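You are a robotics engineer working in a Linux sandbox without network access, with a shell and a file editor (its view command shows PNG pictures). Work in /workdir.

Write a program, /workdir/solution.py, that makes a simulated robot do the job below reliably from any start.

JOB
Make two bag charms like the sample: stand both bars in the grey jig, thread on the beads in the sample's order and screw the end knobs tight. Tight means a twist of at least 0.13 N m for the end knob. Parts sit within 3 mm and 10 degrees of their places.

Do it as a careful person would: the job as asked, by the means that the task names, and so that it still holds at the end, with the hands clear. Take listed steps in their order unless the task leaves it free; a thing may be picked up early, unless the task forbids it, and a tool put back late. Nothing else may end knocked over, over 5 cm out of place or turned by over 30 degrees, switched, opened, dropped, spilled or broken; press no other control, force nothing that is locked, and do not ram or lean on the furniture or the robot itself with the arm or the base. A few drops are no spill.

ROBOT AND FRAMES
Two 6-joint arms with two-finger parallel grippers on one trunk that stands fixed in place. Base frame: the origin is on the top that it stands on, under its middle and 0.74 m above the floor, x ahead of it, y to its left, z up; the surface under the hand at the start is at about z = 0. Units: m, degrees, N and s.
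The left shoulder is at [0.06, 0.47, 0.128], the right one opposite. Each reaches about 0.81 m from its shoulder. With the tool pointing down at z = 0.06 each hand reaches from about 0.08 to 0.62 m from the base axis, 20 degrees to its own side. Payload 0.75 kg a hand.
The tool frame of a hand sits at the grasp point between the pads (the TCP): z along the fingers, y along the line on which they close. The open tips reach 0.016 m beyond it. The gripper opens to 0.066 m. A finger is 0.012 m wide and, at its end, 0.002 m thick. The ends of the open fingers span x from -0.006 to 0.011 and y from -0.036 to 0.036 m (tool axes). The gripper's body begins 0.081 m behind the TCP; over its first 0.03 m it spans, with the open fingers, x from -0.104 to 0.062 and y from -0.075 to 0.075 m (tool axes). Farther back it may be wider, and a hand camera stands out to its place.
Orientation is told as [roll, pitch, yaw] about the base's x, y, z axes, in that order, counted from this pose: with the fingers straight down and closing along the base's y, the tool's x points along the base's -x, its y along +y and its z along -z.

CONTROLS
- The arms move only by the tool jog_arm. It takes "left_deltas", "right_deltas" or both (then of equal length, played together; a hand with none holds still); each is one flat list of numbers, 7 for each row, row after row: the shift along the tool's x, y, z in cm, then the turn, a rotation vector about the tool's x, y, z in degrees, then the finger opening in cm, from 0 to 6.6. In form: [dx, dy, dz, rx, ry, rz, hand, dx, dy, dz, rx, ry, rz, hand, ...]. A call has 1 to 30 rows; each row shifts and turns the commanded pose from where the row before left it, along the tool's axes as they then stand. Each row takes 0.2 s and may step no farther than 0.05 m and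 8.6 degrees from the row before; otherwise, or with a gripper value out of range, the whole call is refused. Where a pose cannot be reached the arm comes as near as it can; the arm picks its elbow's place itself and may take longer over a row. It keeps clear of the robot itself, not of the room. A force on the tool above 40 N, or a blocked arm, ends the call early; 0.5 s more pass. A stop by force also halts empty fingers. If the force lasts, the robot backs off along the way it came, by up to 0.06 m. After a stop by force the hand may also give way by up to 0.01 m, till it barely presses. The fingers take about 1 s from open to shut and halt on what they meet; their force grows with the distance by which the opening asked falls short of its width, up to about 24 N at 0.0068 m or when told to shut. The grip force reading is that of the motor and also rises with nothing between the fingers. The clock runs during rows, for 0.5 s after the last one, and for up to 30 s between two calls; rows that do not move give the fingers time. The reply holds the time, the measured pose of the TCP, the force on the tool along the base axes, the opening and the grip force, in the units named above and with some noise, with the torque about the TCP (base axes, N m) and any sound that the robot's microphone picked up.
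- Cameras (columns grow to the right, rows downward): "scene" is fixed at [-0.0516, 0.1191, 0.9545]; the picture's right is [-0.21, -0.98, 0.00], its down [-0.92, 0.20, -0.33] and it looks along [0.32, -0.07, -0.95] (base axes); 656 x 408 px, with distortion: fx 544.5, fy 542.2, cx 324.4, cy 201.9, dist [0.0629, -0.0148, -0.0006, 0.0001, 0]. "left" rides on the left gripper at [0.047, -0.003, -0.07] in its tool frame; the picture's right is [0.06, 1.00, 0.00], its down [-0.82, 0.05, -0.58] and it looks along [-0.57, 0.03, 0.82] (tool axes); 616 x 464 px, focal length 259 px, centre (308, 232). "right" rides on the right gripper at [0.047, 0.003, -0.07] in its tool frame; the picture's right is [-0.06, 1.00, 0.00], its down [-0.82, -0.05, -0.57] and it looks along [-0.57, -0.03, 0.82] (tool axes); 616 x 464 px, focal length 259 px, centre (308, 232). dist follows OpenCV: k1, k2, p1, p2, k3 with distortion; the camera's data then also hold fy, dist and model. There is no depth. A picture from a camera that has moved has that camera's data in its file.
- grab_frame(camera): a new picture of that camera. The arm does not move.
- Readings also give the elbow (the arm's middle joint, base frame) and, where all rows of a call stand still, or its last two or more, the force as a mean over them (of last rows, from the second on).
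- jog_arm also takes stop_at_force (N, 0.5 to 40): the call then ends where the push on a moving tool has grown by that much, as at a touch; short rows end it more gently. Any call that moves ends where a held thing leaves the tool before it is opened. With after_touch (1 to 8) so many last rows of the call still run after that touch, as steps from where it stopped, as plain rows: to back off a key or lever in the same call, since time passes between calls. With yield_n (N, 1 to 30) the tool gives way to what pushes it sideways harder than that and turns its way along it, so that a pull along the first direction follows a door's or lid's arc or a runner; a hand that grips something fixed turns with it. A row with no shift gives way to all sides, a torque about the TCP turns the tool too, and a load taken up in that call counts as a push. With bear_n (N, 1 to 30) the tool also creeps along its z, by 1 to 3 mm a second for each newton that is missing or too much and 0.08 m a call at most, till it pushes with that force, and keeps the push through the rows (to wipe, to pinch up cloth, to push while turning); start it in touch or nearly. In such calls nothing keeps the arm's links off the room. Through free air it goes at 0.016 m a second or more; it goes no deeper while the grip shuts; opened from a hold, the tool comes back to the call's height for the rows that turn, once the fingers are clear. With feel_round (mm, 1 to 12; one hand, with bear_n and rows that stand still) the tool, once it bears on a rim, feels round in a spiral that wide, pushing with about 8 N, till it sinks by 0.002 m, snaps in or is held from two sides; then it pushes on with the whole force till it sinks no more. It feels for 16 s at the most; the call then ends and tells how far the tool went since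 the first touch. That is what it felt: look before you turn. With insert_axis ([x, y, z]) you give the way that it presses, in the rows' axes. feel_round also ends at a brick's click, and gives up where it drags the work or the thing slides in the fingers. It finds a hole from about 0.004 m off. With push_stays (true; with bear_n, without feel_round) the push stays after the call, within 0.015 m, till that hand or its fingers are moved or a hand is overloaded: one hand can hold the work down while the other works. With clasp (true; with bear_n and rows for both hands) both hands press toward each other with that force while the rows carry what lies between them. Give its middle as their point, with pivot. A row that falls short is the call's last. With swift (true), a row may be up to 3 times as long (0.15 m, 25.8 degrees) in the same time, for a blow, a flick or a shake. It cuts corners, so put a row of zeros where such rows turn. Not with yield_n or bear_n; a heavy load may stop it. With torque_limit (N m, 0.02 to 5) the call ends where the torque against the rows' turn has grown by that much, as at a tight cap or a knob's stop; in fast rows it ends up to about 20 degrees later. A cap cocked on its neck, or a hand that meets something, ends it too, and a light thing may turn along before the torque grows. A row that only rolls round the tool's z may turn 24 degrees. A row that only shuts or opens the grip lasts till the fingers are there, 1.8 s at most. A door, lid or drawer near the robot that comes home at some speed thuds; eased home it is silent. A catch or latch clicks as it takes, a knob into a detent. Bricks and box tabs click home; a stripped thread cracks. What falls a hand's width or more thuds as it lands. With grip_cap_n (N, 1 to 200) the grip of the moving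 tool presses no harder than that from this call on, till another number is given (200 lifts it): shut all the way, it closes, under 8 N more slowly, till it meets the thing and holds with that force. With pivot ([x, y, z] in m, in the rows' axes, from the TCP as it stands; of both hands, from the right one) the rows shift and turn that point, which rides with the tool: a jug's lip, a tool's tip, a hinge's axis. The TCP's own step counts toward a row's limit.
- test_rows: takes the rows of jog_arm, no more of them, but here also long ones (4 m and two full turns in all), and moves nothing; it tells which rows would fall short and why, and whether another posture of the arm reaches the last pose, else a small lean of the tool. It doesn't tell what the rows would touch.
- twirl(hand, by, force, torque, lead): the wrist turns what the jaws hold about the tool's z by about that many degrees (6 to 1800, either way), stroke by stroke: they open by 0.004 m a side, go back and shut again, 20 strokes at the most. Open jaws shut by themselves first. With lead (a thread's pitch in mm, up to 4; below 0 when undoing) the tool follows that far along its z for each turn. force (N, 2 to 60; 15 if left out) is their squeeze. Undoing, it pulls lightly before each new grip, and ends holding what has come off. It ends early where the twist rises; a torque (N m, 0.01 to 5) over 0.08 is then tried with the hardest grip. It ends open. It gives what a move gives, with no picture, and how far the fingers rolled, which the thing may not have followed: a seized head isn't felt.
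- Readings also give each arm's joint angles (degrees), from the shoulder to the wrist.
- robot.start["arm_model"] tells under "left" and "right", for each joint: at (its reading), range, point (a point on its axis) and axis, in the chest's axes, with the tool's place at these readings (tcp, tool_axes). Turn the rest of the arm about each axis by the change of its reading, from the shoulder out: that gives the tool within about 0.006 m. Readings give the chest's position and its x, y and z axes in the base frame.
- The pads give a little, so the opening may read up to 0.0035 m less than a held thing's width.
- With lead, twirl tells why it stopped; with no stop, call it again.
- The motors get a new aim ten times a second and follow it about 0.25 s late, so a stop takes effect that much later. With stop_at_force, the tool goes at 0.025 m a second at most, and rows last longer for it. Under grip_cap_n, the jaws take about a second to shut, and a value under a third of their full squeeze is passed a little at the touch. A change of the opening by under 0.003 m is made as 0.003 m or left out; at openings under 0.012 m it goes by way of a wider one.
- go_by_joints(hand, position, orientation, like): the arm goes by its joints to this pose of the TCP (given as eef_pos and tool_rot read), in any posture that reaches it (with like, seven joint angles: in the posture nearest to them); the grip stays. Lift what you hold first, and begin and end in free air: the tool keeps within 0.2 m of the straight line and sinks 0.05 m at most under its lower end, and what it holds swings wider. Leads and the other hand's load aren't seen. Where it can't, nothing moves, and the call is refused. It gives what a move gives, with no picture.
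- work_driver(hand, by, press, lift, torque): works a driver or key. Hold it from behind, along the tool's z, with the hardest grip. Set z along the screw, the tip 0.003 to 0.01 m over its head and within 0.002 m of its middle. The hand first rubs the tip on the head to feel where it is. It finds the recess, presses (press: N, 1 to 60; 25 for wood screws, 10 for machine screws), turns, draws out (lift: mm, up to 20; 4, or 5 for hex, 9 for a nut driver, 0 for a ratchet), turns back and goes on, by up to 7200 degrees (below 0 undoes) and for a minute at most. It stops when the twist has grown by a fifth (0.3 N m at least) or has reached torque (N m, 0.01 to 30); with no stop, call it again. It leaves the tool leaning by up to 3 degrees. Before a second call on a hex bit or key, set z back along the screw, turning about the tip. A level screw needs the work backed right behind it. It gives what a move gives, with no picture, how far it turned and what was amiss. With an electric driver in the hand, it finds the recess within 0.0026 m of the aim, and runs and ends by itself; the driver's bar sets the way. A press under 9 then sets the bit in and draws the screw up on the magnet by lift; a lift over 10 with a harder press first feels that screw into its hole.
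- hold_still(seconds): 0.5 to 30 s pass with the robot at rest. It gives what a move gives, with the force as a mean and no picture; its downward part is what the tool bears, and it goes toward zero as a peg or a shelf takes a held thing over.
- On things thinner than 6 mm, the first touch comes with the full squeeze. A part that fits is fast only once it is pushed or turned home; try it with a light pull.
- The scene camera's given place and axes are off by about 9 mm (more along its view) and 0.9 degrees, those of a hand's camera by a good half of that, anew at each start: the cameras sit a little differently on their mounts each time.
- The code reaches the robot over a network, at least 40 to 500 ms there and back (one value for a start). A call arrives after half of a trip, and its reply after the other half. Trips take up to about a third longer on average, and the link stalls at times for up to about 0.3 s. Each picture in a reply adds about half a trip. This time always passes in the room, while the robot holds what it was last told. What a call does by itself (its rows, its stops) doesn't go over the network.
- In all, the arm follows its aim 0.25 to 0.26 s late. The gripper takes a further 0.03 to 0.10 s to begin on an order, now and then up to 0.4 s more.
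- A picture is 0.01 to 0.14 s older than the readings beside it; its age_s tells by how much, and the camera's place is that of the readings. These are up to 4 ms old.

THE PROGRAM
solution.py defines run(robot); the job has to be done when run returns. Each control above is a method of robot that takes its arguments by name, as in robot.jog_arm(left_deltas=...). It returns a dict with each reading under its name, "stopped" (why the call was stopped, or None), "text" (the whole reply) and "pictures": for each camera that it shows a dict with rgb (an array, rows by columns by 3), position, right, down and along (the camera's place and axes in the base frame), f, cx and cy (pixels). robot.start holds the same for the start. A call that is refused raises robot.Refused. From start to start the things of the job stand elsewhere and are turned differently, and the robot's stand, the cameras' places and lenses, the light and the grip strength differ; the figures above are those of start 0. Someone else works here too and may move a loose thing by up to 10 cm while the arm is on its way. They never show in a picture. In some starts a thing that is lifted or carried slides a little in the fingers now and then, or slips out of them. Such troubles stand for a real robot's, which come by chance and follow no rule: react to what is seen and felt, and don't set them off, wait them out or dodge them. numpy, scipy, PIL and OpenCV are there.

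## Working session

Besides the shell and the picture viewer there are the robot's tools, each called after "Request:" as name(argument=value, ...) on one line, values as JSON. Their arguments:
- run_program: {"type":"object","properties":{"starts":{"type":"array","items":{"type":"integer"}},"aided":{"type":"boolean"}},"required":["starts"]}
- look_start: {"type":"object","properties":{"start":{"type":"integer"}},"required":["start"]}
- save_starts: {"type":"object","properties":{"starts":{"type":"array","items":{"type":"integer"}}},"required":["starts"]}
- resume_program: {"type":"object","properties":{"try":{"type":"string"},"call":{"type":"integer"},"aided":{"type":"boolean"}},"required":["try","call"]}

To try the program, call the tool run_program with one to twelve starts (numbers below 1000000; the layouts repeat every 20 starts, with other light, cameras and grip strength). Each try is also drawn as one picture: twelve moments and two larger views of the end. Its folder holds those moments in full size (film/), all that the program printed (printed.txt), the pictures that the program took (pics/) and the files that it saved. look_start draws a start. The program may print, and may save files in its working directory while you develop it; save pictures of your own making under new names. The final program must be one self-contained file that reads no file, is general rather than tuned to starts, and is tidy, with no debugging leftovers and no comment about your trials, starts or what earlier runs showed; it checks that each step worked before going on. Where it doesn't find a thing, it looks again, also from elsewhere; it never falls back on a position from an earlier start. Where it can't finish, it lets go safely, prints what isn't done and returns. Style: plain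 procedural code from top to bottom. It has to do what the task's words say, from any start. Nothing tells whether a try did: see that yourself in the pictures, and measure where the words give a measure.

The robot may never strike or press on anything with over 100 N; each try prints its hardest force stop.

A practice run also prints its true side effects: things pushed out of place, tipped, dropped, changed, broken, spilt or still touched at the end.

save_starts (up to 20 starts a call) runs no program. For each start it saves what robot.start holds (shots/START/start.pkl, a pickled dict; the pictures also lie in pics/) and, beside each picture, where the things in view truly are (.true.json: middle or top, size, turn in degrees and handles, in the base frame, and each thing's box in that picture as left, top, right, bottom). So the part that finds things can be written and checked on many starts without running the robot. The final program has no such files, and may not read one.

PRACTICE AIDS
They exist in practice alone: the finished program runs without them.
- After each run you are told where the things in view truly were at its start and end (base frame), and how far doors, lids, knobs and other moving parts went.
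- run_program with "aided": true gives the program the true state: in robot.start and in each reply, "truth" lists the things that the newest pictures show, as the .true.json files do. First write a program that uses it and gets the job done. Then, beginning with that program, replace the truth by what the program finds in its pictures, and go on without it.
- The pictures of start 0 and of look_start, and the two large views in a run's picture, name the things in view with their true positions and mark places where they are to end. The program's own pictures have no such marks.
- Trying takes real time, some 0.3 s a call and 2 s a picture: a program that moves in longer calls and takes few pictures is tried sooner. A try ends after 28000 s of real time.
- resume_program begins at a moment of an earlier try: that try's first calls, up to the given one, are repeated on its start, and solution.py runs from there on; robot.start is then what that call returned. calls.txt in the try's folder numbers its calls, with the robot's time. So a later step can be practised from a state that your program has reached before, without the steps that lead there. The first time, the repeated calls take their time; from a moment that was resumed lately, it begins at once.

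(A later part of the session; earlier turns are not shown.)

```bash
cd /workdir && cat src/e_calib.py src/f_room.py src/g_bars.py
```

```text
# ---------------------------------------------------------------- looking around

def camera_on(arm, point, axes, distance, sight=(-0.25, 0, 0.97)):
    """The tool's pose from which its camera sees the point well clear of the fingers."""
    return pose(point - axes @ (unit(np.array(sight)) * distance + arm.mount[:3, 3]), axes)


def look_from_above(arm, place):
    """A picture of this place on the table, taken from above everything that stands on it."""
    point = np.array([place[0], place[1], 0.0])
    outward = heading(point - arm.points[1])
    for lean in np.arange(-10, 50, 5) * DEG:
        for distance in np.arange(0.26, 0.45, 0.02):
            goal = camera_on(arm, point, tool_axes(outward, lean), distance)
            if lowest_point(goal, hand_boxes(OPEN)) > SKY:
                break
        if joints_for(arm, goal) is not None:
            travel(arm, goal)
            break
    return look(arm)


def search(arm, finder, near):
    """Look at the places round the given one, the nearest first. Gives what the finder finds, or None."""
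    places = [np.array([x, y]) for x in (0.12, 0.26, 0.4) for y in arm.side * np.array([-0.05, 0.1, 0.26])]
    for place in [near[:2]] + sorted(places, key=lambda place: np.linalg.norm(place - near[:2])):
        found = finder(look_from_above(arm, place))
        if found is not None:
            return found
    return None


def locate(arm, finder, near, what):
    found = search(arm, finder, near)
    if found is None:
        raise Trouble(f"{what} is not to be seen")
    return found


# ---------------------------------------------------------------- calibrating an arm

def calibration_poses(arm, jig, count, generator):
    """Poses that show the jig and differ as much as they can."""
    outward = heading(jig[:3, 3] - arm.points[1])
    poses, angles = [], []
    while len(poses) < 60:
        tilt = rotation(UP * outward) @ (generator.uniform([-22, -40, 0], [22, 25, 0]) * DEG)
        axes = rotation(tilt) @ tool_axes(outward + generator.uniform(-100, 100) * DEG)
        sight = [generator.uniform(-0.3, -0.1), generator.uniform(-0.3, 0.3), 1]
        goal = camera_on(arm, jig[:3, 3], axes, generator.uniform(0.2, 0.36), sight)
        steep = (axes @ unit(np.array(sight)))[2] < -np.cos(42 * DEG)
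        if steep and goal[0, 3] > 0.13 and lowest_point(goal, hand_boxes(OPEN)) > SKY:
            joints = joints_for(arm, goal)
            if joints is not None and joints[2] > 25 * DEG:
                poses.append(goal)
                angles.append(joints * [2, 2, 1.5, 1.5, 1.5, 0.6])
    angles = np.array(angles)
    chosen = [int(np.argmax(angles[:, 5]))]
    while len(chosen) < count:
        chosen.append(int(np.linalg.norm(angles[:, None] - angles[chosen], axis=2).min(axis=1).argmax()))
    chosen.sort(key=lambda k: angles[k, 5])
    return [poses[k] for k in chosen]


def sighting(view, fit):
    """What one picture tells: where the jig lies before the camera, and how much each number weighs."""
    doubt = np.linalg.inv(fit.knowledge + np.eye(6)) + np.diag(np.square([0.25 * MM] * 3 + [0.1 * DEG] * 3))
    return SimpleNamespace(view=view, seen=inverse(view.camera) @ fit.pose,
                           weights=np.linalg.cholesky(np.linalg.inv(doubt)).T)


def sighting_miss(arm, item, jig):
    found = tool_pose(arm, item.view.joints) @ arm.mount @ item.seen
    return item.weights @ difference(found, jig if found[:3, 0] @ jig[:3, 0] > 0 else jig @ flat_pose(0, 0, np.pi))


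def fit_arm(arm, sightings, jig, jig_doubt):
    """Find the errors of the joints, the camera's mount and the arm's foot that explain all sightings."""
    spread = np.r_[np.radians([3, 1, 1, 5, 2, 2]), [5 * MM] * 3, [0.6 * DEG] * 3, [5 * MM] * 3, [0.4 * DEG] * 3,
                   jig_doubt, jig_doubt, 8 * jig_doubt]

    def adopt(numbers):
        errors = numbers * spread
        arm.offsets, arm.mount, arm.base = errors[:6], arm.told_mount @ nudge(errors[6:12]), nudge(errors[12:18])
        return jig @ flat_pose(*errors[18:])

    def misses(numbers):
        moved = adopt(numbers)
        each = [sighting_miss(arm, item, moved) for item in sightings]
        return np.concatenate([miss / (1 + miss @ miss / 25) ** 0.3 for miss in each] + [numbers])

    jig = adopt(least_squares(misses, np.zeros(21), method="lm").x)
    for item in sightings:
        place_view(item.view)
    return jig


def calibrate(arm, jig=None):
    """Learn where the hand and its camera truly are by looking at the jig from many sides."""
    rough = np.array([0.03, 0.03, 0.02, 4 * DEG, 4 * DEG, 0.1])
    close = np.array([2 * MM] * 3 + [0.7 * DEG] * 3)
    generator = np.random.default_rng(0)
    for attempt in range(3):
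        seen = locate(arm, lambda view: find_jig(view, rough), WORK_MIDDLE if jig is None else jig[:3, 3], "the jig")
        seen = level(seen.pose, JIG_SIZE[2])
        known = jig is not None and np.linalg.norm(seen[:3, 3] - jig[:3, 3]) < 0.06 and attempt == 0
        views = []
        for goal in calibration_poses(arm, seen, 10, generator):
            travel(arm, goal)
            views.append(look(arm))
        fits = [(view, find_jig(view, rough)) for view in views]
        sightings = [sighting(view, fit) for view, fit in fits if fit is not None]
        if len(sightings) < 6:
            continue
        found = fit_arm(arm, sightings, jig if known else seen, 0.3 * MM if known else 50 * MM)
        fits = [(view, fit_jig(view, found, close, (3, 2, 2))) for view in views]
        sightings = [sighting(view, fit) for view, fit in fits if fit.score > 0.7]
        if len(sightings) >= 8:
            return fit_arm(arm, sightings, found, 0.3 * MM if known else 50 * MM), views
    raise Trouble(f"the {arm.name} arm cannot be calibrated")


# ---------------------------------------------------------------- what stands where

def update_room(job):
    """Put everything that the hands must keep clear of into the room."""
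    room = job.room
    room.clear()
    room["fixed"] = job.fixed
    room["sample stand"] = np.vstack([block_points(job.sample, SAMPLE_SIZE),
                                      block_points(job.sample, PLATE_SIZE, (PLATE_PLACE, 0))])
    room["sample"] = post_points(apply(job.sample, SAMPLE_STACK), 10 * MM, 0.13)
    room["jig"] = block_points(job.jig, JIG_SIZE)
    room["holder"] = block_points(job.holder, HOLDER_SIZE)
    for k in range(2):
        if job.in_holder[k]:
            room["waiting", k] = post_points(holder_slot(job, k)[:3, 3], 2 * MM, HOLDER_SIZE[2] + BAR_HEIGHT)
        if job.charms[k].standing:
            room["charm", k] = post_points(jig_slot(job, k)[:3, 3], 9 * MM, JIG_SIZE[2] + BAR_HEIGHT + 7 * MM)
    for thing in job.loose:
        room[id(thing)] = post_points(thing.pose[:3, 3], 8 * MM, thing.pose[2, 3] + 7 * MM)


def holder_slot(job, k):
    return job.holder @ pose([HOLDER_PLACES[k], 0, 0])


def jig_slot(job, k):
    return job.jig @ pose([SLOT_PLACES[k], 0, 0])


def open_slots(job):
    return [place for place, charm in zip(SLOT_PLACES, job.charms) if not charm.standing]


def other_woodwork(views, known):
    """Points in the air that lie on wood in every picture that shows them, apart from the known things."""
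    spans = np.arange(-0.05, 0.62, 0.012), np.arange(-0.56, 0.1, 0.012), np.arange(0.03, 0.175, 0.02)
    points = np.stack(np.meshgrid(*spans), axis=-1).reshape(-1, 3)
    wooden, bare = np.zeros(len(points)), np.zeros(len(points))
    for view in views:
        pixels = project(view, points)
        sight = unit(points - view.camera[:3, 3])
        shown = in_picture(view, pixels) & (sight[:, 2] < -0.45) & (sight @ view.camera[:3, 2] > 0)
        columns, rows = np.round(pixels[shown]).astype(int).T
        wood = cv2.dilate(np.uint8(view.warmth > 0.12), np.ones((5, 5), np.uint8))[rows, columns]
        wooden[shown] += view.free[rows, columns] * wood
        bare[shown] += view.free[rows, columns] * (1 - wood)
    solid = ((wooden >= 2) & (bare <= 0.2 * wooden)).reshape(len(spans[1]), len(spans[0]), -1)
    pieces = ndimage.label(np.logical_and.accumulate(solid, axis=2), np.ones((3, 3, 3)))[0].ravel()
    points = points[(pieces > 0) & (np.bincount(pieces)[pieces] > 8)]
    return points[np.linalg.norm(points[:, None, :2] - np.array(known)[:, :2], axis=2).min(axis=1) > 0.085]


def note_things(job, view):
    """Replace what is known of the beads and knobs in this picture's field by what it shows."""
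    eye = view.camera[:3, 3]
    taken = obstacles(job.room, "jig", "sample stand", *map(id, job.loose))

    def plainly_seen(thing):
        place = thing.pose[:3, 3]
        pixel = project(view, place)
        beside = np.linalg.norm(np.cross(taken - eye, unit(place - eye)), axis=1)
        return (in_picture(view, pixel, 15) and sample(view.free, pixel + circle(eye, 10.0, 0)[0][:, :2]).min() > 0
                and unit(place - eye)[2] < -0.7 and beside[taken[:, 2] > 0.015].min() > 9 * MM)

    seen = [thing for thing in things_in(view) if plainly_seen(thing)]
    job.loose = seen + [thing for thing in job.loose if not plainly_seen(thing)
                        and all(np.linalg.norm(thing.pose[:3, 3] - new.pose[:3, 3]) > 15 * MM for new in seen)]
    update_room(job)


def forget(job, thing):
    job.loose = [other for other in job.loose if other is not thing]
    update_room(job)


def read_sample(job):
    """Look at the sample from the front and name its beads from the bottom up."""
    arm = job.right
    foot = apply(job.sample, SAMPLE_STACK)
    arm.grip = OPEN
    for side in (0, 25 * DEG, -25 * DEG, 45 * DEG, -45 * DEG):
        options = []
        for lean in np.radians([0, 10, 20, 30]):
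            for slant in np.radians([45, 52, 60]):
                for distance in (0.15, 0.18, 0.22):
                    axes = tool_axes(heading(job.sample[:3, 0]) + side, lean)
                    sight = [-np.sin(slant - lean), 0, np.cos(slant - lean)]
                    options.append(SimpleNamespace(poses=[camera_on(arm, foot + UP * 0.03, axes, distance, sight)],
                                                   cost=abs(slant - 55 * DEG) * 3 + distance * 10 - lean))
        option = choose(arm, options, OPEN + 0.02)
        if option is None:
            continue
        travel(arm, option.poses[0])
        view = look(arm)
        order, sure = max((read_stack(view, foot + UP * rise * MM, BEADS_ON_A_BAR) for rise in (0, -1.5, 1.5, -3, 3)),
                          key=lambda reading: reading[1])
        say('sample', order, sure)  # dev
        if sure > 0.7:
            return order
    raise Trouble("the beads of the sample cannot be made out")


def survey(job):
    """Calibrate the right arm, and find the things that stand up from the table."""
    arm = job.right
    job.jig, views = calibrate(arm)
    show_cal(arm)  # dev

    def remembering(finder):
        def find(view):
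            views.append(view)
            return finder(view)
        return find

    def first_seen(finder, place):
        seen = [frame for frame in map(finder, views) if frame is not None]
        return seen[-1][:3, 3] if seen else np.array(place)

    job.holder = locate(arm, remembering(find_holder), first_seen(find_holder, [0.25, -0.17, 0]), "the bar holder")
    job.sample = locate(arm, remembering(find_sample), first_seen(find_sample, [0.42, -0.05, 0]), "the sample")
    views += [look_from_above(arm, np.array([x, -0.3])) for x in (0.36, 0.18)]
    wood = other_woodwork(views, [job.holder[:3, 3], job.sample[:3, 3]])
    job.fixed = np.vstack([wood, post_points(np.zeros(3), 0.03, 0.5), post_points(np.zeros(3), 0.055, 0.08)])
    update_room(job)
    for view in views:
        note_things(job, view)
    say('wood', len(wood), show_loose(job))  # dev
    arm.room_floor = 0.02


def jig_in_place(job, view):
    """Measure the jig from close by. Its height is known, so what the picture says of it corrects the arm."""
    spread = np.array([4 * MM, 4 * MM, 1.5 * MM, 0.25 * DEG, 0.25 * DEG, 2 * DEG])
    fit = fit_jig(view, job.jig, spread, (8, 5, 3, 2, 2), open_slots(job))
    say('  jig %.2f n%d' % (fit.score, fit.good.sum()), difference(job.jig, fit.pose) * ([1000] * 3 + [57.3] * 3))  # dev
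    if fit.score < 0.6 or fit.good.sum() < 20:
        return False
    view.arm.base = shifted(view.arm.base, UP * (JIG_SIZE[2] - fit.pose[2, 3]))
    place_view(view)
    job.jig = level(fit.pose, JIG_SIZE[2])
    update_room(job)
    return True


def facing_like(frame, earlier):
    """A block's frame, turned by half a turn if that is nearer to how it stood."""
    return frame if frame[:3, 0] @ earlier[:3, 0] > 0 else frame @ flat_pose(0, 0, np.pi)


def find_jig_again(job, arm):
    spread = np.array([10 * MM, 10 * MM, 2 * MM, 0.5 * DEG, 0.5 * DEG, 10 * DEG])
    fit = locate(arm, lambda view: find_jig(view, spread, open_slots(job)), job.jig[:3, 3], "the jig")
    job.jig = facing_like(level(fit.pose, JIG_SIZE[2]), job.jig)
    update_room(job)


# ---------------------------------------------------------------- standing the bars

def turn_from_outward(arm, frame):
    return abs(wrap(heading(frame[:3, 1]) - np.pi / 2 - heading(frame[:3, 3] - arm.points[1])))


def find_holder_again(job, arm):
    job.holder = facing_like(locate(arm, find_holder, job.holder[:3, 3], "the bar holder"), job.holder)
    update_room(job)


def take_bar(job, arm):
    """Draw a bar out of the holder. Gives its pose in the tool's frame."""
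    if not any(job.in_holder):
        job.in_holder = [True, True]
    picks = []
    for k in np.flatnonzero(job.in_holder):
        options = []
        for turn in (0, np.pi):
            for cost, height in ((0, BAR_GRIP), (2, BAR_GRIP + 14 * MM)):
                grasp = holder_slot(job, k) @ pose([0, 0, height], tool_axes(turn))
                options.append(SimpleNamespace(cost=cost + 0.2 * turn_from_outward(arm, grasp), poses=[grasp],
                                               k=k, turn=turn, height=height))
        picks.append(choose(arm, options, 24 * MM, ("waiting", k), "holder"))
    pick = cheapest(picks)
    if pick is None:
        raise Trouble("there is no bar in the holder within reach")

    def over_bar(rise):
        return holder_slot(job, pick.k) @ pose([0, 0, pick.height + rise], tool_axes(pick.turn))

    arm.grip = 24 * MM
    travel(arm, over_bar(120 * MM - pick.height))
    spread = np.array([4 * MM, 4 * MM, 1.5 * MM, 0.25 * DEG, 0.25 * DEG, 5 * DEG])
    for rise in (22 * MM, 5 * MM):
        view = look(arm)
        fit = fit_block(view, HOLDER_SIZE, job.holder, spread, (8, 5, 3, 2))
        say('holder %.2f' % fit.score, difference(job.holder, fit.pose) * ([1000] * 3 + [57.3] * 3), bar_shows(view, holder_slot(job, pick.k), 15 * MM))  # dev
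        if fit.score < 0.7:
            find_holder_again(job, arm)
            raise Trouble("the bar holder has moved")
        job.holder = level(fit.pose, fit.pose[2, 3])
        move(arm, over_bar(rise))
    move(arm, over_bar(0))
    settle(arm, over_bar(0), 1.2 * MM, 4)
    rep(arm, over_bar(0), 'bar grasp')  # dev
    set_grip(arm, 0)
    if not 1.2 * MM < arm.width < 6 * MM:
        job.in_holder[pick.k] = bar_shows(view, holder_slot(job, pick.k), 15 * MM)
        raise Trouble("the fingers have not closed on a bar")
    held = inverse(tool_pose(arm)) @ holder_slot(job, pick.k)
    held[1, 3] = 0
    arm.holding, arm.source = "bar", tool_pose(arm)
    job.in_holder[pick.k] = False
    update_room(job)
    lower(arm, over_bar, (8 * MM, 20 * MM, 50 * MM))
    return held


def measure_held_bar(view, held):
    """The pose of the bar in the tool's frame, lower than before if its tip shows that it has slid."""
    shifts = grid(UP, 22 * MM, view.tool[:3, 1], 1.5 * MM, 0.3 * MM) - UP * 15 * MM
    slide = -tip_shift(view, apply(view.tool @ held, UP * BAR_HEIGHT), shifts)[2]
    return held @ pose(-UP * slide) if slide > 3 * MM else held


def stand_bar(job, arm, held):
    """Put the held bar into a free slot of the jig."""
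    for _ in range(6):
        options = []
        for k in range(2):
            for turn in (0, np.pi):
                goal = jig_slot(job, k) @ flat_pose(0, 0, turn) @ inverse(held)
                cost = 0.2 * turn_from_outward(arm, goal) + 3 * (1 - np.linalg.norm(goal[:3, 3] - arm.points[1]))
                if not job.charms[k].standing:
                    options.append(SimpleNamespace(cost=cost, poses=[goal, shifted(goal, UP * 0.06)], k=k, turn=turn))
        put = choose(arm, options, 24 * MM, "jig")
        if put is None:
            raise Trouble("the jig's slot is out of reach")

        def over_slot(rise):
            return jig_slot(job, put.k) @ flat_pose(0, 0, put.turn, rise) @ inverse(held)

        travel(arm, over_slot(60 * MM), 45 * MM)
        view = look(arm)
        held = measure_held_bar(view, held)
        if not jig_in_place(job, view):
            find_jig_again(job, arm)
            continue
        lower(arm, over_slot, (35 * MM, 26 * MM))
        jig_in_place(job, look(arm))
        if seat_bar(arm, over_slot):
            break
        lift(arm, 25 * MM)
    else:
        raise Trouble("a bar does not go into its slot")
    relax(arm)
    set_grip(arm, 24 * MM)
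    move(arm, over_slot(10 * MM))
    lift(arm, 0.14 - tool_pose(arm)[2, 3])
    charm = job.charms[put.k]
    charm.standing = True
    view = look(arm)
    jig_in_place(job, view)
    charm.standing = bar_shows(view, jig_slot(job, put.k), 15 * MM)
    update_room(job)
    if not charm.standing:
        raise Trouble("a bar does not stand in the jig")


def seat_bar(arm, over_slot):
    """Lower the bar's tab into the slot, feeling round for it if it lands on the rim. Tells whether it is in."""
    try:
        lower(arm, over_slot, np.array([22, 19, 17, 14, 11]) * MM)
        rep(arm, over_slot(11 * MM), ' in')  # dev
        if miss_of(arm, over_slot(0))[2] > 13.5 * MM:
            send_rows(arm, [np.zeros(6)] * 3, bear_n=4, feel_round=3)
            arm.lead = np.zeros(6)
        else:
            lower(arm, over_slot, (5 * MM, -1 * MM))
    except Dropped:
        return True
    rep(arm, over_slot(0), 'bar in')  # dev
    return miss_of(arm, over_slot(0))[2] < 7 * MM


def move_bar(job):
    arm = bring_out(job, job.right)
    stand_bar(job, arm, take_bar(job, arm))
```

```bash
cd /workdir && cat src/h_pick.py src/i_thread.py src/j_job.py
```

```text
# ---------------------------------------------------------------- taking a bead or a knob

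def grasp_of(thing, yaw, lean):
    """The tool's pose at which the pads hold the thing by its middle, with their lowest corner off the floor."""
    over = min(KINDS[thing.kind][1] / 2 - 2.6 * MM, 5 * MM)
    slope, side = np.tan(max(abs(lean), 1e-6)), np.copysign(1, lean)
    inside = (min(over / slope, PAD_WIDTH / np.cos(lean) - over * slope) - over * slope) / 2
    corner = thing.pose[:3, 3] - rotation(UP * yaw) @ [side * inside, 0, over]
    return pose(corner, tool_axes(yaw, lean)) @ pose([-side * PAD_WIDTH / 2, 0, -FINGERTIP])


def opening_for(kind):
    return 2 * KINDS[kind][0] + 12 * MM


def grasp_plan(arm, thing, leans):
    """The best way for this arm to take the thing with one of these leans, or None."""
    options = []
    for lean, cost in leans.items():
        for yaw, off in yaws_from(arm, thing.pose[:3, 3]):
            grasp = grasp_of(thing, yaw, lean)
            options.append(SimpleNamespace(cost=cost + 0.3 * off, poses=[grasp, shifted(grasp, UP * 0.04)],
                                           arm=arm, thing=thing, yaw=yaw, lean=lean))
    return choose(arm, options, opening_for(thing.kind), id(thing))


def measure_thing(view, thing, reach, sights):
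    """Measure a thing that lies within this reach of where it was seen, and tell whether it does.

    Its height comes from where this line of sight crosses the earlier ones.
    """
    spread = np.r_[3 * MM, 3 * MM, 2 * MM, [0.01 * DEG] * 3]
    fit = fit_round(view, thing.kind, thing.pose, grid(np.eye(3)[0], reach, np.eye(3)[1], reach), spread)
    say('  ', thing.kind, 'fit %.2f c%.2f s%.2f' % (fit.score, fit.colour, fit.strength), (fit.pose[:3, 3] - thing.pose[:3, 3]) / MM, truth_of(view, thing))  # dev
    if fit.score < 0.3 or fit.colour < 0.4 or fit.strength < 0.42:
        return False
    eye = view.camera[:3, 3]
    line = unit(fit.pose[:3, 3] - eye)
    sights.append((np.eye(3) - np.outer(line, line), eye))
    weights = sights[:1] + [(across / len(sights[1:]), start) for across, start in sights[1:]]
    weights.append((np.diag([0, 0, 0.02]), UP * thing.height))
    crossing = np.linalg.solve(sum(across for across, _ in weights), sum(across @ start for across, start in weights))
    height = np.clip(crossing[2], thing.height - 7 * MM, thing.height + 7 * MM)
    thing.pose = pose(eye + line * (height - eye[2]) / line[2], thing.pose[:3, :3])
    say('      dz %.1f size dz %.1f' % ((height - thing.height) / MM, (fit.pose[2, 3] - thing.height) / MM))  # dev
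    return True


def pick_up(job, plan):
    """Take a bead or a knob as planned. Gives its pose in the tool's frame, or None if it is not there."""
    arm, thing, sights = plan.arm, plan.thing, []

    def over_thing(rise):
        return shifted(grasp_of(thing, plan.yaw, plan.lean), UP * rise)

    arm.grip = opening_for(thing.kind)
    shifts = np.array([[38, 0, 50], [45, 0, 85], [0, 45, 50], [0, -45, 50], [20, 0, 45], [0, 0, 45]]) * MM
    first = choose(arm, [SimpleNamespace(cost=cost, poses=[over_thing(0) @ pose(-shift)])
                         for cost, shift in enumerate(shifts)], arm.grip)
    travel(arm, over_thing(40 * MM) if first is None else first.poses[0])
    if not measure_thing(look(arm), thing, 12 * MM, sights):
        return None
    move(arm, over_thing(32 * MM), over_thing(16 * MM))
    for tolerance in np.array([0, 1.7, 2, 2.5, 3]) * MM:
        view = look(arm)
        if not measure_thing(view, thing, 5 * MM, sights):
            break
        rep(arm, over_thing(0), ' grasp')  # dev
        if np.abs(miss_of(arm, over_thing(0))).max() < tolerance:
            return close_on(job, arm, view, plan)
        lower(arm, over_thing, [0] if tolerance else [5 * MM, 0])
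    lift(arm, 40 * MM)
    return None


def close_on(job, arm, view, plan):
    """Grip the thing between the open fingers and lift it. Gives its pose in the tool's frame."""
    held = inverse(view.tool) @ pose(plan.thing.pose[:3, 3], rotation(UP * plan.yaw))
    held[1, 3] = 0
    set_grip(arm, 0)
    arm.holding, arm.source = plan.thing.kind, view.tool
    forget(job, plan.thing)
    lift(arm, 35 * MM)
    return measure_held(look(arm), held)


def measure_held(view, held):
    """The pose of the held bead or knob in the tool's frame, as the picture shows it.

    The picture tells the line of sight to the thing well and its distance badly. So the thing is put on that
    line, at the nearest point; if that is far off, at the point that a slide up or down would lead to.
    """
    kind, guess = view.arm.holding, view.tool @ held
    shifts = grid(UP, 9 * MM, view.tool[:3, 1], 1.5 * MM, 0.3 * MM)
    fit = fit_round(view, kind, guess, shifts, np.r_[2 * MM, 1 * MM, 2 * MM, np.array([0.01, 3, 0.01]) * DEG])
    if fit.score < 0.4:
        say('  held ?? %.2f' % fit.score)  # dev
        return held
    sight, change = unit(fit.pose[:3, 3] - view.camera[:3, 3]), fit.pose[:3, 3] - guess[:3, 3]
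    slid = abs(np.cross(change, sight) @ view.tool[:3, 1]) > 1.6 * MM
    weighted = sight * [1, 1, 0.06 if slid else 1]
    change = change - sight * (change @ weighted) / (sight @ weighted)
    say('  held%s %.2f c%.2f s%.2f w %.1f' % (' SLID' * int(slid), fit.score, fit.colour, fit.strength, view.grip / MM), held[:3, 3] / MM, guess[:3, :3].T @ change / MM, 'fit', difference(view.tool @ held, fit.pose)[[0, 1, 2, 4]] * [1000, 1000, 1000, 57.3], truth_in_hand(view, kind))  # dev
    return pose(apply(inverse(view.tool), guess[:3, 3] + change), held[:3, :3])


def fetch(job, k, kind):
    """Take a thing of this kind with an arm that can bring it to this bar. Gives its pose in the tool's frame."""
    arms = [job.right, job.left] if kind == "knob" else [job.left, job.right]
    near = np.array([0.28, arms[0].side * 0.2, 0])

    def best_plan():
        things = [thing for thing in job.loose if thing.kind == kind]
        for arm in arms if things else []:
            leans = leans_at_bar(job, arm, k, kind)
            plan = cheapest(grasp_plan(arm, thing, leans) for thing in things)
            if plan is not None:
                return plan
        return None

    def plan_after(view):
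        note_things(job, view)
        return best_plan()

    plan = best_plan()
    for _ in range(6):
        for arm in arms:
            if plan is None:
                bring_out(job, arm)
                arm.grip = OPEN
                plan = search(arm, plan_after, near)
        if plan is None:
            raise Trouble(f"no {kind} part is to be seen within reach")
        bring_out(job, plan.arm)
        held = pick_up(job, plan)
        if held is not None:
            return held
        say('NOT PICKED', kind)  # dev
        forget(job, plan.thing)
        near, plan = plan.thing.pose[:3, 3], None
    raise Trouble(f"a {kind} part cannot be picked up")


# ---------------------------------------------------------------- threading

def tip_of(job, k):
    return apply(jig_slot(job, k), [0, 0, BAR_HEIGHT])


def over_tip(tip, kind, held, yaw, rise):
    """The tool's pose at which the held thing is upright, with its underside so far above the bar's tip."""
    return pose(tip + UP * (KINDS[kind][1] / 2 + rise), rotation(UP * yaw)) @ inverse(held)


def plain_grip(lean=0.0):
    return pose([0, 0, 11 * MM], tool_axes(0, lean).T)


def threading_plan(job, arm, k, kind, held, spare=8 * MM):
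    """The best heading for the hand at the bar, or None."""
    tip = tip_of(job, k)
    options = [SimpleNamespace(cost=0.3 * off, yaw=yaw,
                               poses=[over_tip(tip, kind, held, yaw, rise) for rise in (32 * MM, -24 * MM)])
               for yaw, off in yaws_from(arm, tip)]
    return choose(arm, options, 30 * MM, ("charm", k), "jig", spare=spare)


def leans_at_bar(job, arm, k, kind):
    """The leans of the hand at which it can bring a thing to this bar, each with its cost."""
    plans = {lean: threading_plan(job, arm, k, kind, plain_grip(lean)) for lean in LEANS}
    return {lean: plan.cost + 5 * abs(lean) for lean, plan in plans.items() if plan is not None}


def look_at_bar(job, arm, k, kind, held, rise):
    """Hover over the bar and measure the jig from there. Gives the picture and the hand's heading."""
    for _ in range(3):
        plan = threading_plan(job, arm, k, kind, held) or threading_plan(job, arm, k, kind, held, 3 * MM)
        if plan is None:
            raise Trouble("a bar is out of reach")
        hover = over_tip(tip_of(job, k) + rotation(UP * plan.yaw) @ [2 * MM, 0, 0], kind, held, plan.yaw, rise)
        travel(arm, hover, 5 * MM)
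        settle(arm, hover, 2 * MM, 2)
        view = look(arm)
        if jig_in_place(job, view):
            return view, plan.yaw
        find_jig_again(job, arm)
    raise Trouble("the jig cannot be measured")


def slide_on(arm, goal, deepest):
    """Lower the held thing in short steps until something bears it. Gives its depth under the bar's tip."""
    free, width = 3.5, arm.width
    for rise in np.array([19, 12, 8, 5, 2.5, 0, -2.5, -5, -8, -12, -19]) * MM:
        if rise < -deepest or miss_of(arm, goal(rise))[2] < 1.5 * MM:
            continue
        move(arm, goal(rise))
        rep(arm, goal(rise), ' at %.1f' % (rise / MM))  # dev
        if rise > 6 * MM:
            free = max(free, arm.force[2])
        elif arm.force[2] > free + 3.5 or arm.width < width - 0.6 * MM or miss_of(arm, goal(rise))[2] > 6.5 * MM:
            break
    return -miss_of(arm, goal(0))[2]


def set_on_bar(job, arm, k, held):
    """Lower the held thing over the bar's tip, let go of it and lift the hand."""
    kind = arm.holding
    deepest, enough = (9 * MM, 3.2 * MM) if kind == "knob" else (20 * MM, 8 * MM)
    around = grid(np.eye(3)[0], 5 * MM, np.eye(3)[1], 5 * MM, 0.2 * MM)
    for ahead, aside in np.array([[0, 0], [0, 0], [1.5, 0], [-1.5, 0], [0, 0], [0, 1.3], [0, -1.3], [3, 0], [-3, 0]]):
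        view, yaw = look_at_bar(job, arm, k, kind, held, 30 * MM)
        held = measure_held(view, held)
        tip = tip_of(job, k) + tip_shift(view, tip_of(job, k), around)
        say('  AIM', np.round(apply(view.tool, held[:3, 3]) - tip, 5).tolist(), 'yaw %.0f' % (yaw / DEG))  # dev
        aim = tip + rotation(UP * yaw) @ [ahead * MM, aside * MM, 0]
        if slide_on(arm, lambda rise: over_tip(aim, kind, held, yaw, rise), deepest) > enough:
            relax(arm)
            set_grip(arm, opening_for(kind))
            lift(arm, deepest + 25 * MM)
            return
        say('MISSED', kind)  # dev
        lift(arm, 15 * MM)
    raise Trouble(f"a {kind} part does not go onto its bar")


def load_bar(job, k, kind):
    """Bring a part to the bar, unless one was let go there and has not been looked at yet."""
    charm = job.charms[k]
    if charm.last_grip is None:
        held = fetch(job, k, kind)
        try:
            set_on_bar(job, job.working, k, held)
        except Dropped:
            say('DROPPED', kind, tool_pose(job.working)[:3, 3] / MM)  # dev
            clear_hand(job.working)
        charm.last_grip = held


def thread_bead(job, k, kind):
    load_bar(job, k, kind)
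    charm = job.charms[k]
    view, _ = look_at_bar(job, job.working, k, kind, charm.last_grip, 26 * MM)
    charm.last_grip = None
    foot = apply(jig_slot(job, k), UP * (COLLAR_HEIGHT + sum(KINDS[bead][1] for bead in charm.beads)))
    say('THREADED', kind, '%.2f' % side_share(view, foot, kind))  # dev
    if side_share(view, foot, kind) < 0.45:
        raise Trouble(f"a {kind} bead has not got onto its bar")
    charm.beads.append(kind)


# ---------------------------------------------------------------- screwing

def knob_depth(charm):
    """How far the knob's underside is below the bar's tip."""
    return THREAD_START + min(charm.turned / (2 * np.pi), THREAD_TURNS) * THREAD_PITCH


def knob_on_bar(job, arm, k):
    """Look for a knob on this bar. Gives the place of the tip inside it, or None."""
    arm.grip = opening_for("knob")
    view, _ = look_at_bar(job, arm, k, "knob", plain_grip(), 26 * MM)
    rise = UP * (KINDS["knob"][1] / 2 - knob_depth(job.charms[k]))
    fit = fit_round(view, "knob", pose(tip_of(job, k) + rise), grid(np.eye(3)[0], 6 * MM, np.eye(3)[1], 6 * MM),
                    np.r_[3 * MM, 3 * MM, 0.3 * MM, [0.01 * DEG] * 3])
    say('KNOB on bar %.2f c%.2f s%.2f' % (fit.score, fit.colour, fit.strength), (fit.pose[:3, 3] - rise - tip_of(job, k)) / MM)  # dev
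    return fit.pose[:3, 3] - rise if fit.score > 0.3 and fit.colour > 0.7 else None


def roll(arm, angle, row=20 * DEG, lead=0.0, **options):
    count = int(np.ceil(abs(angle) / row - 0.01)) or 1
    step = np.array([0, 0, lead / (2 * np.pi), 0, 0, 1]) * angle / count
    reply = send_rows(arm, [step] * count, **options)
    if reply["stopped"]:
        arm.lead = np.zeros(6)
    return reply


def around_knob(arm, tip, rise):
    """The upright pose round the knob, with the hand's heading as it is."""
    return over_tip(tip, "knob", plain_grip(), heading(tool_pose(arm)[:3, 1]) - np.pi / 2, rise)


def stroke(arm, charm, tip, angle, row, **options):
    """Take the knob anew, press it down a little and turn it. Gives the twist at the end, and whether it was cut short."""
    roll(arm, -angle / 2 - arm.joints[5])
    goal = around_knob(arm, tip, -knob_depth(charm))
    settle(arm, goal, 1.3 * MM, 8)
    rep(arm, goal, ' regrip')  # dev
    set_grip(arm, 0)
    if arm.width < 9 * MM:
        raise Trouble("the fingers have not closed on the knob")
    move(arm, shifted(tool_pose(arm), -UP * 2 * MM))
    start = arm.joints[5]
    reply = roll(arm, angle, row, THREAD_PITCH, **options)
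    charm.turned += arm.joints[5] - start
    twist = reply[arm.name + "_torque"][2] if arm.width > 9 * MM else 0.0
    say('   stroke %.1f of %.0f' % ((arm.joints[5] - start) / DEG, angle / DEG), 'Tz', twist, 'w %.1f' % (arm.width / MM), 'STOP' * bool(reply['stopped']), knob_truth(arm))  # dev
    relax(arm)
    set_grip(arm, opening_for("knob"))
    return twist, bool(reply["stopped"])


def tighten(arm, charm, tip):
    """Turn the knob on in quick, short strokes, in which the pads bite hardest. Tells whether it ends tight."""
    twists = []
    while len(twists) < 12 and (len(twists) < 3 or max(twists[-3:]) >= SNUG):
        twists.append(stroke(arm, charm, tip, 50 * DEG, 25 * DEG, swift=True)[0])
        if len(twists) >= 5 and twists[-2] >= SNUG and twists[-1] >= TIGHT:
            say('TIGHTENED turned %.0f' % (charm.turned / DEG), [round(t * 100) for t in twists])  # dev
            return True
    say('TIGHTENED not, turned %.0f' % (charm.turned / DEG), [round(t * 100) for t in twists])  # dev
    return False


def screw_down(arm, charm, tip):
    """Spin the knob down in long strokes until it resists, and tighten it."""
    lower(arm, lambda rise: around_knob(arm, tip, rise - knob_depth(charm)), (12 * MM, 0))
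    for _ in range(18):
        twist, cut_short = stroke(arm, charm, tip, 220 * DEG, 15 * DEG, torque_limit=SNUG)
        if (cut_short or twist >= SNUG) and tighten(arm, charm, tip):
            return
    raise Trouble("a knob does not get tight")


def screw_knob(job, k):
    load_bar(job, k, "knob")
    charm = job.charms[k]
    upright = threading_plan(job, job.right, k, "knob", plain_grip())
    arm = bring_out(job, job.left if upright is None else job.right)
    tip = knob_on_bar(job, arm, k)
    if tip is None:
        charm.last_grip, charm.turned = None, 0.0
        raise Trouble("a knob has not stayed on its bar")
    screw_down(arm, charm, tip)
    lift(arm, 35 * MM)
    if knob_on_bar(job, arm, k) is None:
        raise Trouble("a knob is not to be seen on its bar")
    charm.tight = True


# ---------------------------------------------------------------- the job

def bring_out(job, arm):
    """Give this arm the table to itself."""
    if job.working is not arm:
        park(job.working)
        job.working = arm
    return arm


def clear_hand(arm):
    """Put what the hand holds back where it came from, open the fingers and lift them clear."""
    if arm.holding:
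        try:
            travel(arm, shifted(arm.source, UP * 0.05), 45 * MM)
            lower(arm, lambda rise: shifted(arm.source, UP * rise), np.array([26, 20, 14, 8, 1]) * MM)
        except Trouble as trouble:
            print(f"While putting a part back: {trouble}.")
    set_grip(arm, max(arm.grip, 30 * MM))
    lift(arm, max(0.16 - tool_pose(arm)[2, 3], 0.01))


def persist(job, step, *arguments):
    """Try a step until it has worked, but not for ever."""
    for tries_left in reversed(range(6)):
        try:
            return step(job, *arguments)
        except Trouble as trouble:
            say('TROUBLE', step.__name__, trouble, tool_pose(job.working)[:3, 3] / MM)  # dev
            clear_hand(job.working)
            if not tries_left:
                raise
            print(f"Trying again, as {trouble}.")


def prepare_left(job):
    """Calibrate the left arm, and find the beads with it."""
    arm = bring_out(job, job.left)
    job.jig, views = calibrate(arm, job.jig)
    show_cal(arm)  # dev
    arm.room_floor = 0.02
    update_room(job)
    for view in views:
        note_things(job, view)
    beads = [thing.pose[:3, 3] for thing in job.loose if thing.kind != "knob"]
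    note_things(job, look_from_above(arm, np.median(beads, axis=0) if beads else np.array([0.28, 0.2])))
    say(show_loose(job))  # dev


def make_charms(job):
    bring_out(job, job.right)
    survey(job)
    order = persist(job, read_sample)
    prepare_left(job)
    for _ in job.charms:
        persist(job, move_bar)
    for k in range(2):
        for kind in order:
            persist(job, thread_bead, k, kind)
    for k in range(2):
        persist(job, screw_knob, k)


def report(job):
    for number, charm in enumerate(job.charms, 1):
        undone = [words for words, done in (("its bar does not stand in the jig", charm.standing),
                                            ("it lacks beads", len(charm.beads) == BEADS_ON_A_BAR),
                                            ("it has no tight knob", charm.tight)) if not done]
        print(f"Charm {number} is " + ("not done: " + ", ".join(undone) if undone else "done") + ".")


def run(robot):
    robot = Proxy(robot)  # dev
    job = SimpleNamespace(room={}, loose=[], in_holder=[True, True])
    job.left, job.right = make_arm(robot, "left", job.room), make_arm(robot, "right", job.room)
    job.charms = [SimpleNamespace(standing=False, beads=[], last_grip=None, turned=0.0, tight=False) for _ in range(2)]
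    job.working = job.left
    DEV.job = job  # dev
    for stage in (make_charms, lambda job: clear_hand(job.working), lambda job: park(job.working)):
        try:
            stage(job)
        except (Trouble, robot.Refused) as trouble:
            print(f"Stopped, as {trouble}.")
    report(job)
    summary()  # dev
```

```bash
cd /workdir && cat dev/hooks.py && cat dev/e11.py dev/e13.py dev/e15.py && cat off.py && cat lint.py && ls runs | tail -30
```

```text
# ================================================================ development hooks
import pickle, time, traceback, inspect
np.set_printoptions(suppress=True, precision=2, linewidth=220)
DEV = SimpleNamespace(views=[], calls=0, t=0.0, truth={}, log=[], start=None)
class Proxy:
    def __init__(s, robot): s.r = robot; s.start = robot.start; s.Refused = robot.Refused; DEV.aided = 'truth' in robot.start
    def __getattr__(s, name):
        def call(**kw):
            reply = getattr(s.r, name)(**kw); DEV.calls += 1
            DEV.t = reply.get('time_s', DEV.t); DEV.reply = reply
            if reply.get('stopped'): log('   [call %d stopped: %s]' % (DEV.calls, reply['stopped'][:150]))
            if odd(reply): log('   [call %d %s]' % (DEV.calls, odd(reply)))
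            return reply
        return call
def arm_state(arm): return {k: (list(v) if k == 'whites' else v) for k, v in vars(arm).items() if k not in ('robot', 'room')}
_make_view = make_view
def make_view(arm, picture):
    view = _make_view(arm, picture)
    tag = '/'.join(f.function for f in reversed(inspect.stack(0)[2:6]) if f.function not in ('run', 'dev_run', '<module>', 'job_run', 'look'))
    p = {k: picture[k] for k in ('position', 'right', 'down', 'along', 'f', 'cx', 'cy')}
    p['png'] = cv2.imencode('.jpg' if False else '.png', np.asarray(picture['rgb']), [cv2.IMWRITE_PNG_COMPRESSION, 1])[1]
    view.index = len(DEV.views); DEV.views.append(1)
    with open('views.pk', 'ab') as f: pickle.dump(dict(picture=p, arm=arm_state(arm), tag=tag, call=DEV.calls, t=DEV.t, truth=DEV.reply.get('truth'), job=job_state()), f)
    return view
def log(line): open('log.txt', 'a').write(line + '\n'); DEV.log.append(line)
def say(*a): log('[%d %.0fs v%d] ' % (DEV.calls, DEV.t, len(DEV.views) - 1) + ' '.join(map(str, a)))
def summary():
    odd = [l for l in DEV.log if any(w in l for w in ('MISSED', 'DROPPED', 'TROUBLE', 'NOT PICKED', 'SLID', 'heard'))]
    for l in odd[:5]: print(l[:70])
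    print(len(odd), 'events;', [l[l.index('turned'):] for l in DEV.log if 'TIGHTENED' in l])
def show_cal(arm):
    m = difference(arm.told_mount, arm.mount); b = difference(np.eye(4), arm.base)
    say(arm.name, 'dq', arm.offsets / DEG, 'cam', m[:3] / MM, m[3:] / DEG, 'base', b[:3] / MM, b[3:] / DEG)
def truth(robot, name): return [t for t in robot.start['truth'] if t['name'] == name]
def rep(arm, goal, tag):
    t = tool_pose(arm); d = goal[:3,:3].T @ miss_of(arm, goal); m = miss_of(arm, goal); y = goal[:3, 1]; x = np.cross(y, UP)
    say(tag, 'miss out/side/up', np.array([m @ x, m @ y, m[2]]) / MM, 'rot', (difference(goal, t)[3:] / DEG).round(1), 'Fz', arm.force[2], 'w %.1f' % (arm.width / MM))
def extra(reply):
    return ' | '.join(l for l in reply['text'].split('\n') if not l.startswith(('left_', 'right_', 'chest', 'time_s')))
def true_things(kind):
    return [t for t in DEV.reply.get('truth') or [] if t['name'].split()[-1] != 'jig' and 'holder' not in t['name'] and kind in t['name'].split()]
def truth_of(view, thing):
    T = true_things(thing.kind)
    if not T: return ''
    t = min(T, key=lambda t: np.linalg.norm(np.array(t['centre']) - thing.pose[:3, 3]))
    return 'true %s tilt %s' % ([round(c * 1000) for c in t['centre']], t['tilt'])
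def truth_in_hand(view, kind):
    T = true_things(kind)
    if not T: return ''
    t = min(T, key=lambda t: np.linalg.norm(np.array(t['centre']) - view.tool[:3, 3]))
    return 'true-tool %s tilt %s' % (np.round((np.array(t['centre']) - view.tool[:3, 3]) * 1000), t['tilt'])
def show_loose(job): return ' '.join('%s(%.0f,%.0f,%.0f)' % (t.kind, *t.pose[:3, 3] / MM) for t in job.loose)
def job_state():
    j = getattr(DEV, 'job', None)
    return None if j is None else {k: v for k, v in vars(j).items() if k not in ('left', 'right', 'room', 'working')} | {'working_name': j.working.name}
def restore(robot, run, index):
    with open('/workdir/runs/' + run + '/views.pk', 'rb') as f: R = [pickle.load(f) for _ in range(index + 1)]
    job = SimpleNamespace(room={}, **R[-1]['job'])
    if not hasattr(job, 'fixed'): job.fixed = post_points(np.zeros(3), 0.03, 0.5)
    for name in ('left', 'right'):
        state = [r['arm'] for r in R if r['arm']['name'] == name]
        arm = SimpleNamespace(robot=robot, room=job.room, **state[-1]) if state else None
        if arm: take_readings(arm, robot.start); arm.holding = getattr(arm, 'holding', None)
        setattr(job, name, arm)
    job.working = getattr(job, getattr(job, 'working_name', 'right')); DEV.job = job; update_room(job)
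    return job

def odd(r): return ' '.join(l for l in r['text'].split('\n') if l.startswith('heard'))
def knob_truth(arm):
    if not DEV.aided: return ''
    T = arm.robot.r.grab_frame(camera='right').get('truth') or []; DEV.calls += 1
    return ' '.join('z%d y%d t%s' % (round(t['centre'][2] * 1000), t['yaw'], t['tilt']) for t in T if 'knob' in t['name'] and np.linalg.norm(t['centre'] - tool_pose(arm)[:3, 3]) < 0.04)
def dev_drop(arm):
    if not DEV.aided: return
    T = arm.robot.r.grab_frame(camera='scene').get('truth') or []; DEV.calls += 1
    say('  lying:', [(t['name'], t['centre'], t['tilt']) for t in T if t['tilt'] > 10])

def rel(arm):
    T = arm.robot.r.grab_frame(camera='right').get('truth') or []
    near = {t['name'][:2]: t for t in T if np.linalg.norm((t['centre'] - tool_pose(arm)[:3, 3])[:2]) < 0.02}
    return round(wrap((near['en']['yaw'] - near['ch']['yaw']) * DEG) / DEG) if 'en' in near and 'ch' in near else None
def take(arm, tip, at, deeper=0, press=2):
    roll(arm, at * DEG - arm.joints[5])
    settle(arm, around_knob(arm, tip, -10 * MM - deeper * MM), 1.0 * MM, 8)
    r = set_grip(arm, 0)
    if press: move(arm, shifted(tool_pose(arm), -UP * press * MM))
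    return r
def release(arm): relax(arm); set_grip(arm, opening_for('knob'))
def run(robot):
    robot = Proxy(robot)
    job = restore(robot, RUN, VIEW); arm = job.right; arm.grip = opening_for('knob'); arm.lead = np.zeros(6)
    k = int(np.argmin([np.linalg.norm(tip_of(job, j)[:2] - tool_pose(arm)[:2, 3]) for j in (0, 1)]))
    tip = tip_of(job, k)
    print('start', rel(arm))
    def back(): 
        take(arm, tip, 40); roll(arm, -80 * DEG, 10 * DEG); release(arm)
    back(); r = take(arm, tip, -50, press=0); print('grip', r['right_grip_force'])
    r = send_rows(arm, [np.zeros(6)]); j0 = arm.joints[5]; line = ''
    for n in range(24):
        r = roll(arm, 5 * DEG, 5 * DEG)
        line += '%s:%.1f/%.2f ' % (rel(arm), 5 * (n + 1) - (arm.joints[5] - j0) / DEG, r['right_torque'][2])
    print(line); release(arm); print(rel(arm))
    for name, row, deeper, press, kw in (('base', 6, 0, 2, {}), ('nopress', 6, 0, 0, {}), ('slow', 2, 0, 0, {}), ('fast', 23, 0, 0, {}), ('swift', 25, 0, 0, {'swift': True}), ('swift60', 60, 0, 0, {'swift': True}), ('deep', 6, 3, 0, {}), ('deeper', 6, 10, 0, {}), ('high', 6, -2, 0, {})):
        back(); out = [rel(arm)]
        take(arm, tip, -40, deeper, press); roll(arm, 60 * DEG, 10 * DEG); release(arm); out.append(rel(arm))
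        for n in range(3):
            take(arm, tip, -20, deeper, press)
            try: r = roll(arm, (46 if row < 24 else 2 * row if row < 40 else row) * DEG, row * DEG, **kw)
            except robot.Refused as e: out.append(str(e)[:60]); release(arm); break
            release(arm); out.append((rel(arm), r['right_torque'][2], *(['S'] if r['stopped'] else [])))
        print(name, out)
    back(); take(arm, tip, -40); r = control(arm, 'twirl', hand='right', by=150, force=40, torque=0.25); print('twirl', rel(arm), extra(r)[:300])
exec(open('/workdir/dev/e11.py').read().split('def run(')[0])
def run(robot):
    robot = Proxy(robot)
    job = restore(robot, RUN, VIEW); arm = job.right; arm.grip = opening_for('knob'); arm.lead = np.zeros(6)
    k = int(np.argmin([np.linalg.norm(tip_of(job, j)[:2] - tool_pose(arm)[:2, 3]) for j in (0, 1)]))
    tip = tip_of(job, k)
    print('start', rel(arm))
    def go(angle, row, limit, press=0, **kw):
        take(arm, tip, -angle / 2, press=press); j0 = arm.joints[5]; t0 = DEV.t
        r = roll(arm, angle * DEG, row * DEG, **({'torque_limit': limit} if limit else {}), **kw); rolled = (arm.joints[5] - j0) / DEG; t = DEV.t - t0
        release(arm); print(angle, row, limit, kw or '', (r['stopped'] or '-')[28:45], 'rolled %.0f in %.1f' % (rolled, t), rel(arm), odd(r))
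    for limit in (0.04, 0.07, 0.1, 0.14): go(25, 25, limit, swift=True) if limit < 0.08 else go(50, 25, limit, swift=True)
    go(220, 15, 0.1)
    for limit in (0.14, 0.14, 0.14, 0.16, 0.18, 0.2, 0.22, None, None): go(50, 25, limit, swift=True)
    for limit in (0.1, 0.12, 0.13, 0.13): go(24, 4, limit)
    for limit in (0.13, 0.13, 0.14, 0.15): go(30, 10, limit)
    for limit in (None, None, None): go(25, 25, limit, swift=True)
    for limit in (None, None, None): go(75, 25, limit, swift=True)
def run(robot):
    print({k: v for k, v in robot.start.items() if k.startswith('right_') and 'joint' not in k}, robot.start['stopped'])
    r = robot.grab_frame(camera='right'); cv2.imwrite('r.png', r['pictures']['right']['rgb'][:, :, ::-1])
    print([(t['name'], t['centre'], t['tilt'], t['yaw']) for t in r['truth'] if t['name'] in ('charm bar', 'end knob')])
import pickle,glob,time,sys,json
exec(''.join(l for f in sorted(glob.glob('src/[a-y]_*.py')) for l in open(f) if not l.rstrip().endswith('# dev')))
exec(open('dbg.py').read())
np.set_printoptions(suppress=True,precision=2,linewidth=200)
def raw(run):
    run=glob.glob('runs/'+run+'*')[0] if not run.startswith('runs/') else run
    out=[]
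    with open(run+'/views.pk','rb') as f:
        while True:
            try: out.append(pickle.load(f))
            except EOFError: return out
def load(run,idx=None,tag=None,uncal=False):
    R=raw(run); last={r['arm']['name']:r['arm'] for r in R}; V={}
    for k,r in enumerate(R):
        if idx is not None and k not in idx: continue
        if tag is not None and tag not in r['tag']: continue
        a=dict(r['arm']); 
        if not a['offsets'].any() and not uncal:
            for key in('offsets','mount','base'): a[key]=last[a['name']][key]
        a['whites']=list(a['whites'][:-1] if len(a['whites'])<12 else a['whites'])
        arm=SimpleNamespace(**a,room={}); p=dict(r['picture']); p['rgb']=cv2.imdecode(p['png'],1)
        v=make_view(arm,p); v.tag=r['tag']; v.index=k; v.call=r['call']; v.truth=r['truth']; v.raw=p['rgb']; v.t=r['t']; v.job=SimpleNamespace(**r['job']) if r.get('job') else None; V[k]=v
    return V
def bgr(v): return np.ascontiguousarray(v.raw[:,:,::-1])
def shown(v): return np.clip(v.rgb*190,0,255).astype(np.uint8)[:,:,::-1].copy()
def crop(v,c,half,scale,im=None,pts=(),col=(0,255,0)):
    im=bgr(v) if im is None else im; hx,hy=(half,half) if np.isscalar(half) else half
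    x0,y0=int(np.clip(c[0]-hx,0,616-2*hx)),int(np.clip(c[1]-hy,0,464-2*hy))
    o=cv2.resize(im[y0:y0+2*hy,x0:x0+2*hx],None,fx=scale,fy=scale,interpolation=cv2.INTER_CUBIC)
    if o.ndim==2: o=cv2.cvtColor(o,cv2.COLOR_GRAY2BGR)
    for k,p in enumerate(pts): cv2.circle(o,tuple(np.round(((np.array(p)-[x0,y0]+0.5)*scale-0.5)*16).astype(int)),16,col if isinstance(col,tuple) else col[k],-1,cv2.LINE_AA,4)
    return o
if __name__=='__main__':
    run=sys.argv[1]
    if len(sys.argv)==2:
        for k,r in enumerate(raw(run)): print(k,r['call'],r['arm']['name'],r['tag'])
    else:
        nc=int(sys.argv[2]); sc=float(sys.argv[3]); idx=[]
        for a in sys.argv[4:]: idx+=list(range(int(a.split('-')[0]),int(a.split('-')[-1])+1))
        V=load(run,idx); tile([cv2.resize(bgr(V[k]),None,fx=sc,fy=sc,interpolation=cv2.INTER_AREA) for k in idx if k in V],nc,labels=['%d c%d %s'%(k,V[k].call,V[k].tag[-30:]) for k in idx if k in V])
def tri(obs):
    A=np.zeros((3,3));b=np.zeros(3)
    for v,p in obs:
        d=sight_lines(v,np.array(p,float)); M=np.eye(3)-np.outer(d,d); A+=M; b+=M@v.camera[:3,3]
    return np.linalg.solve(A,b)
import ast,builtins,sys
src=open('solution.py').read(); t=ast.parse(src)
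defs={n.name for n in t.body if isinstance(n,(ast.FunctionDef,ast.ClassDef))}
for n in t.body:
    if isinstance(n,ast.Assign):
        for x in n.targets: defs|={y.id for y in ast.walk(x) if isinstance(y,ast.Name)}
    if isinstance(n,(ast.Import,ast.ImportFrom)): defs|={(a.asname or a.name).split('.')[0] for a in n.names}
used=set()
for f in t.body:
    loc={y.id for y in ast.walk(f) if isinstance(y,ast.Name) and not isinstance(y.ctx,ast.Load)}|{y.arg for y in ast.walk(f) if isinstance(y,ast.arg)}|{y.name for y in ast.walk(f) if isinstance(y,(ast.FunctionDef,ast.ExceptHandler))}
    for y in ast.walk(f):
        if isinstance(y,ast.Name) and isinstance(y.ctx,ast.Load):
            used.add(y.id)
            if y.id not in loc|defs and not hasattr(builtins,y.id): print('undefined',y.id,y.lineno)
print('unused',defs-used)
print('long',[k+1 for k,l in enumerate(src.split('\n')) if len(l)>120 and not l.endswith('# dev')][:20] if len(sys.argv)>1 else '')
039_start38
039_start39
039_start40
039_start41
039_start42
039_start43
039_start44
040_start37
041_start37
042_start37
043_start37
044_start37
045_start37
046_start37
047_start37
048_start37
049_start45
049_start46
049_start47
049_start48
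049_start49
049_start50
049_start51
049_start52
049_start53
049_start54
049_start55
049_start56
050_start54
051_start54
```

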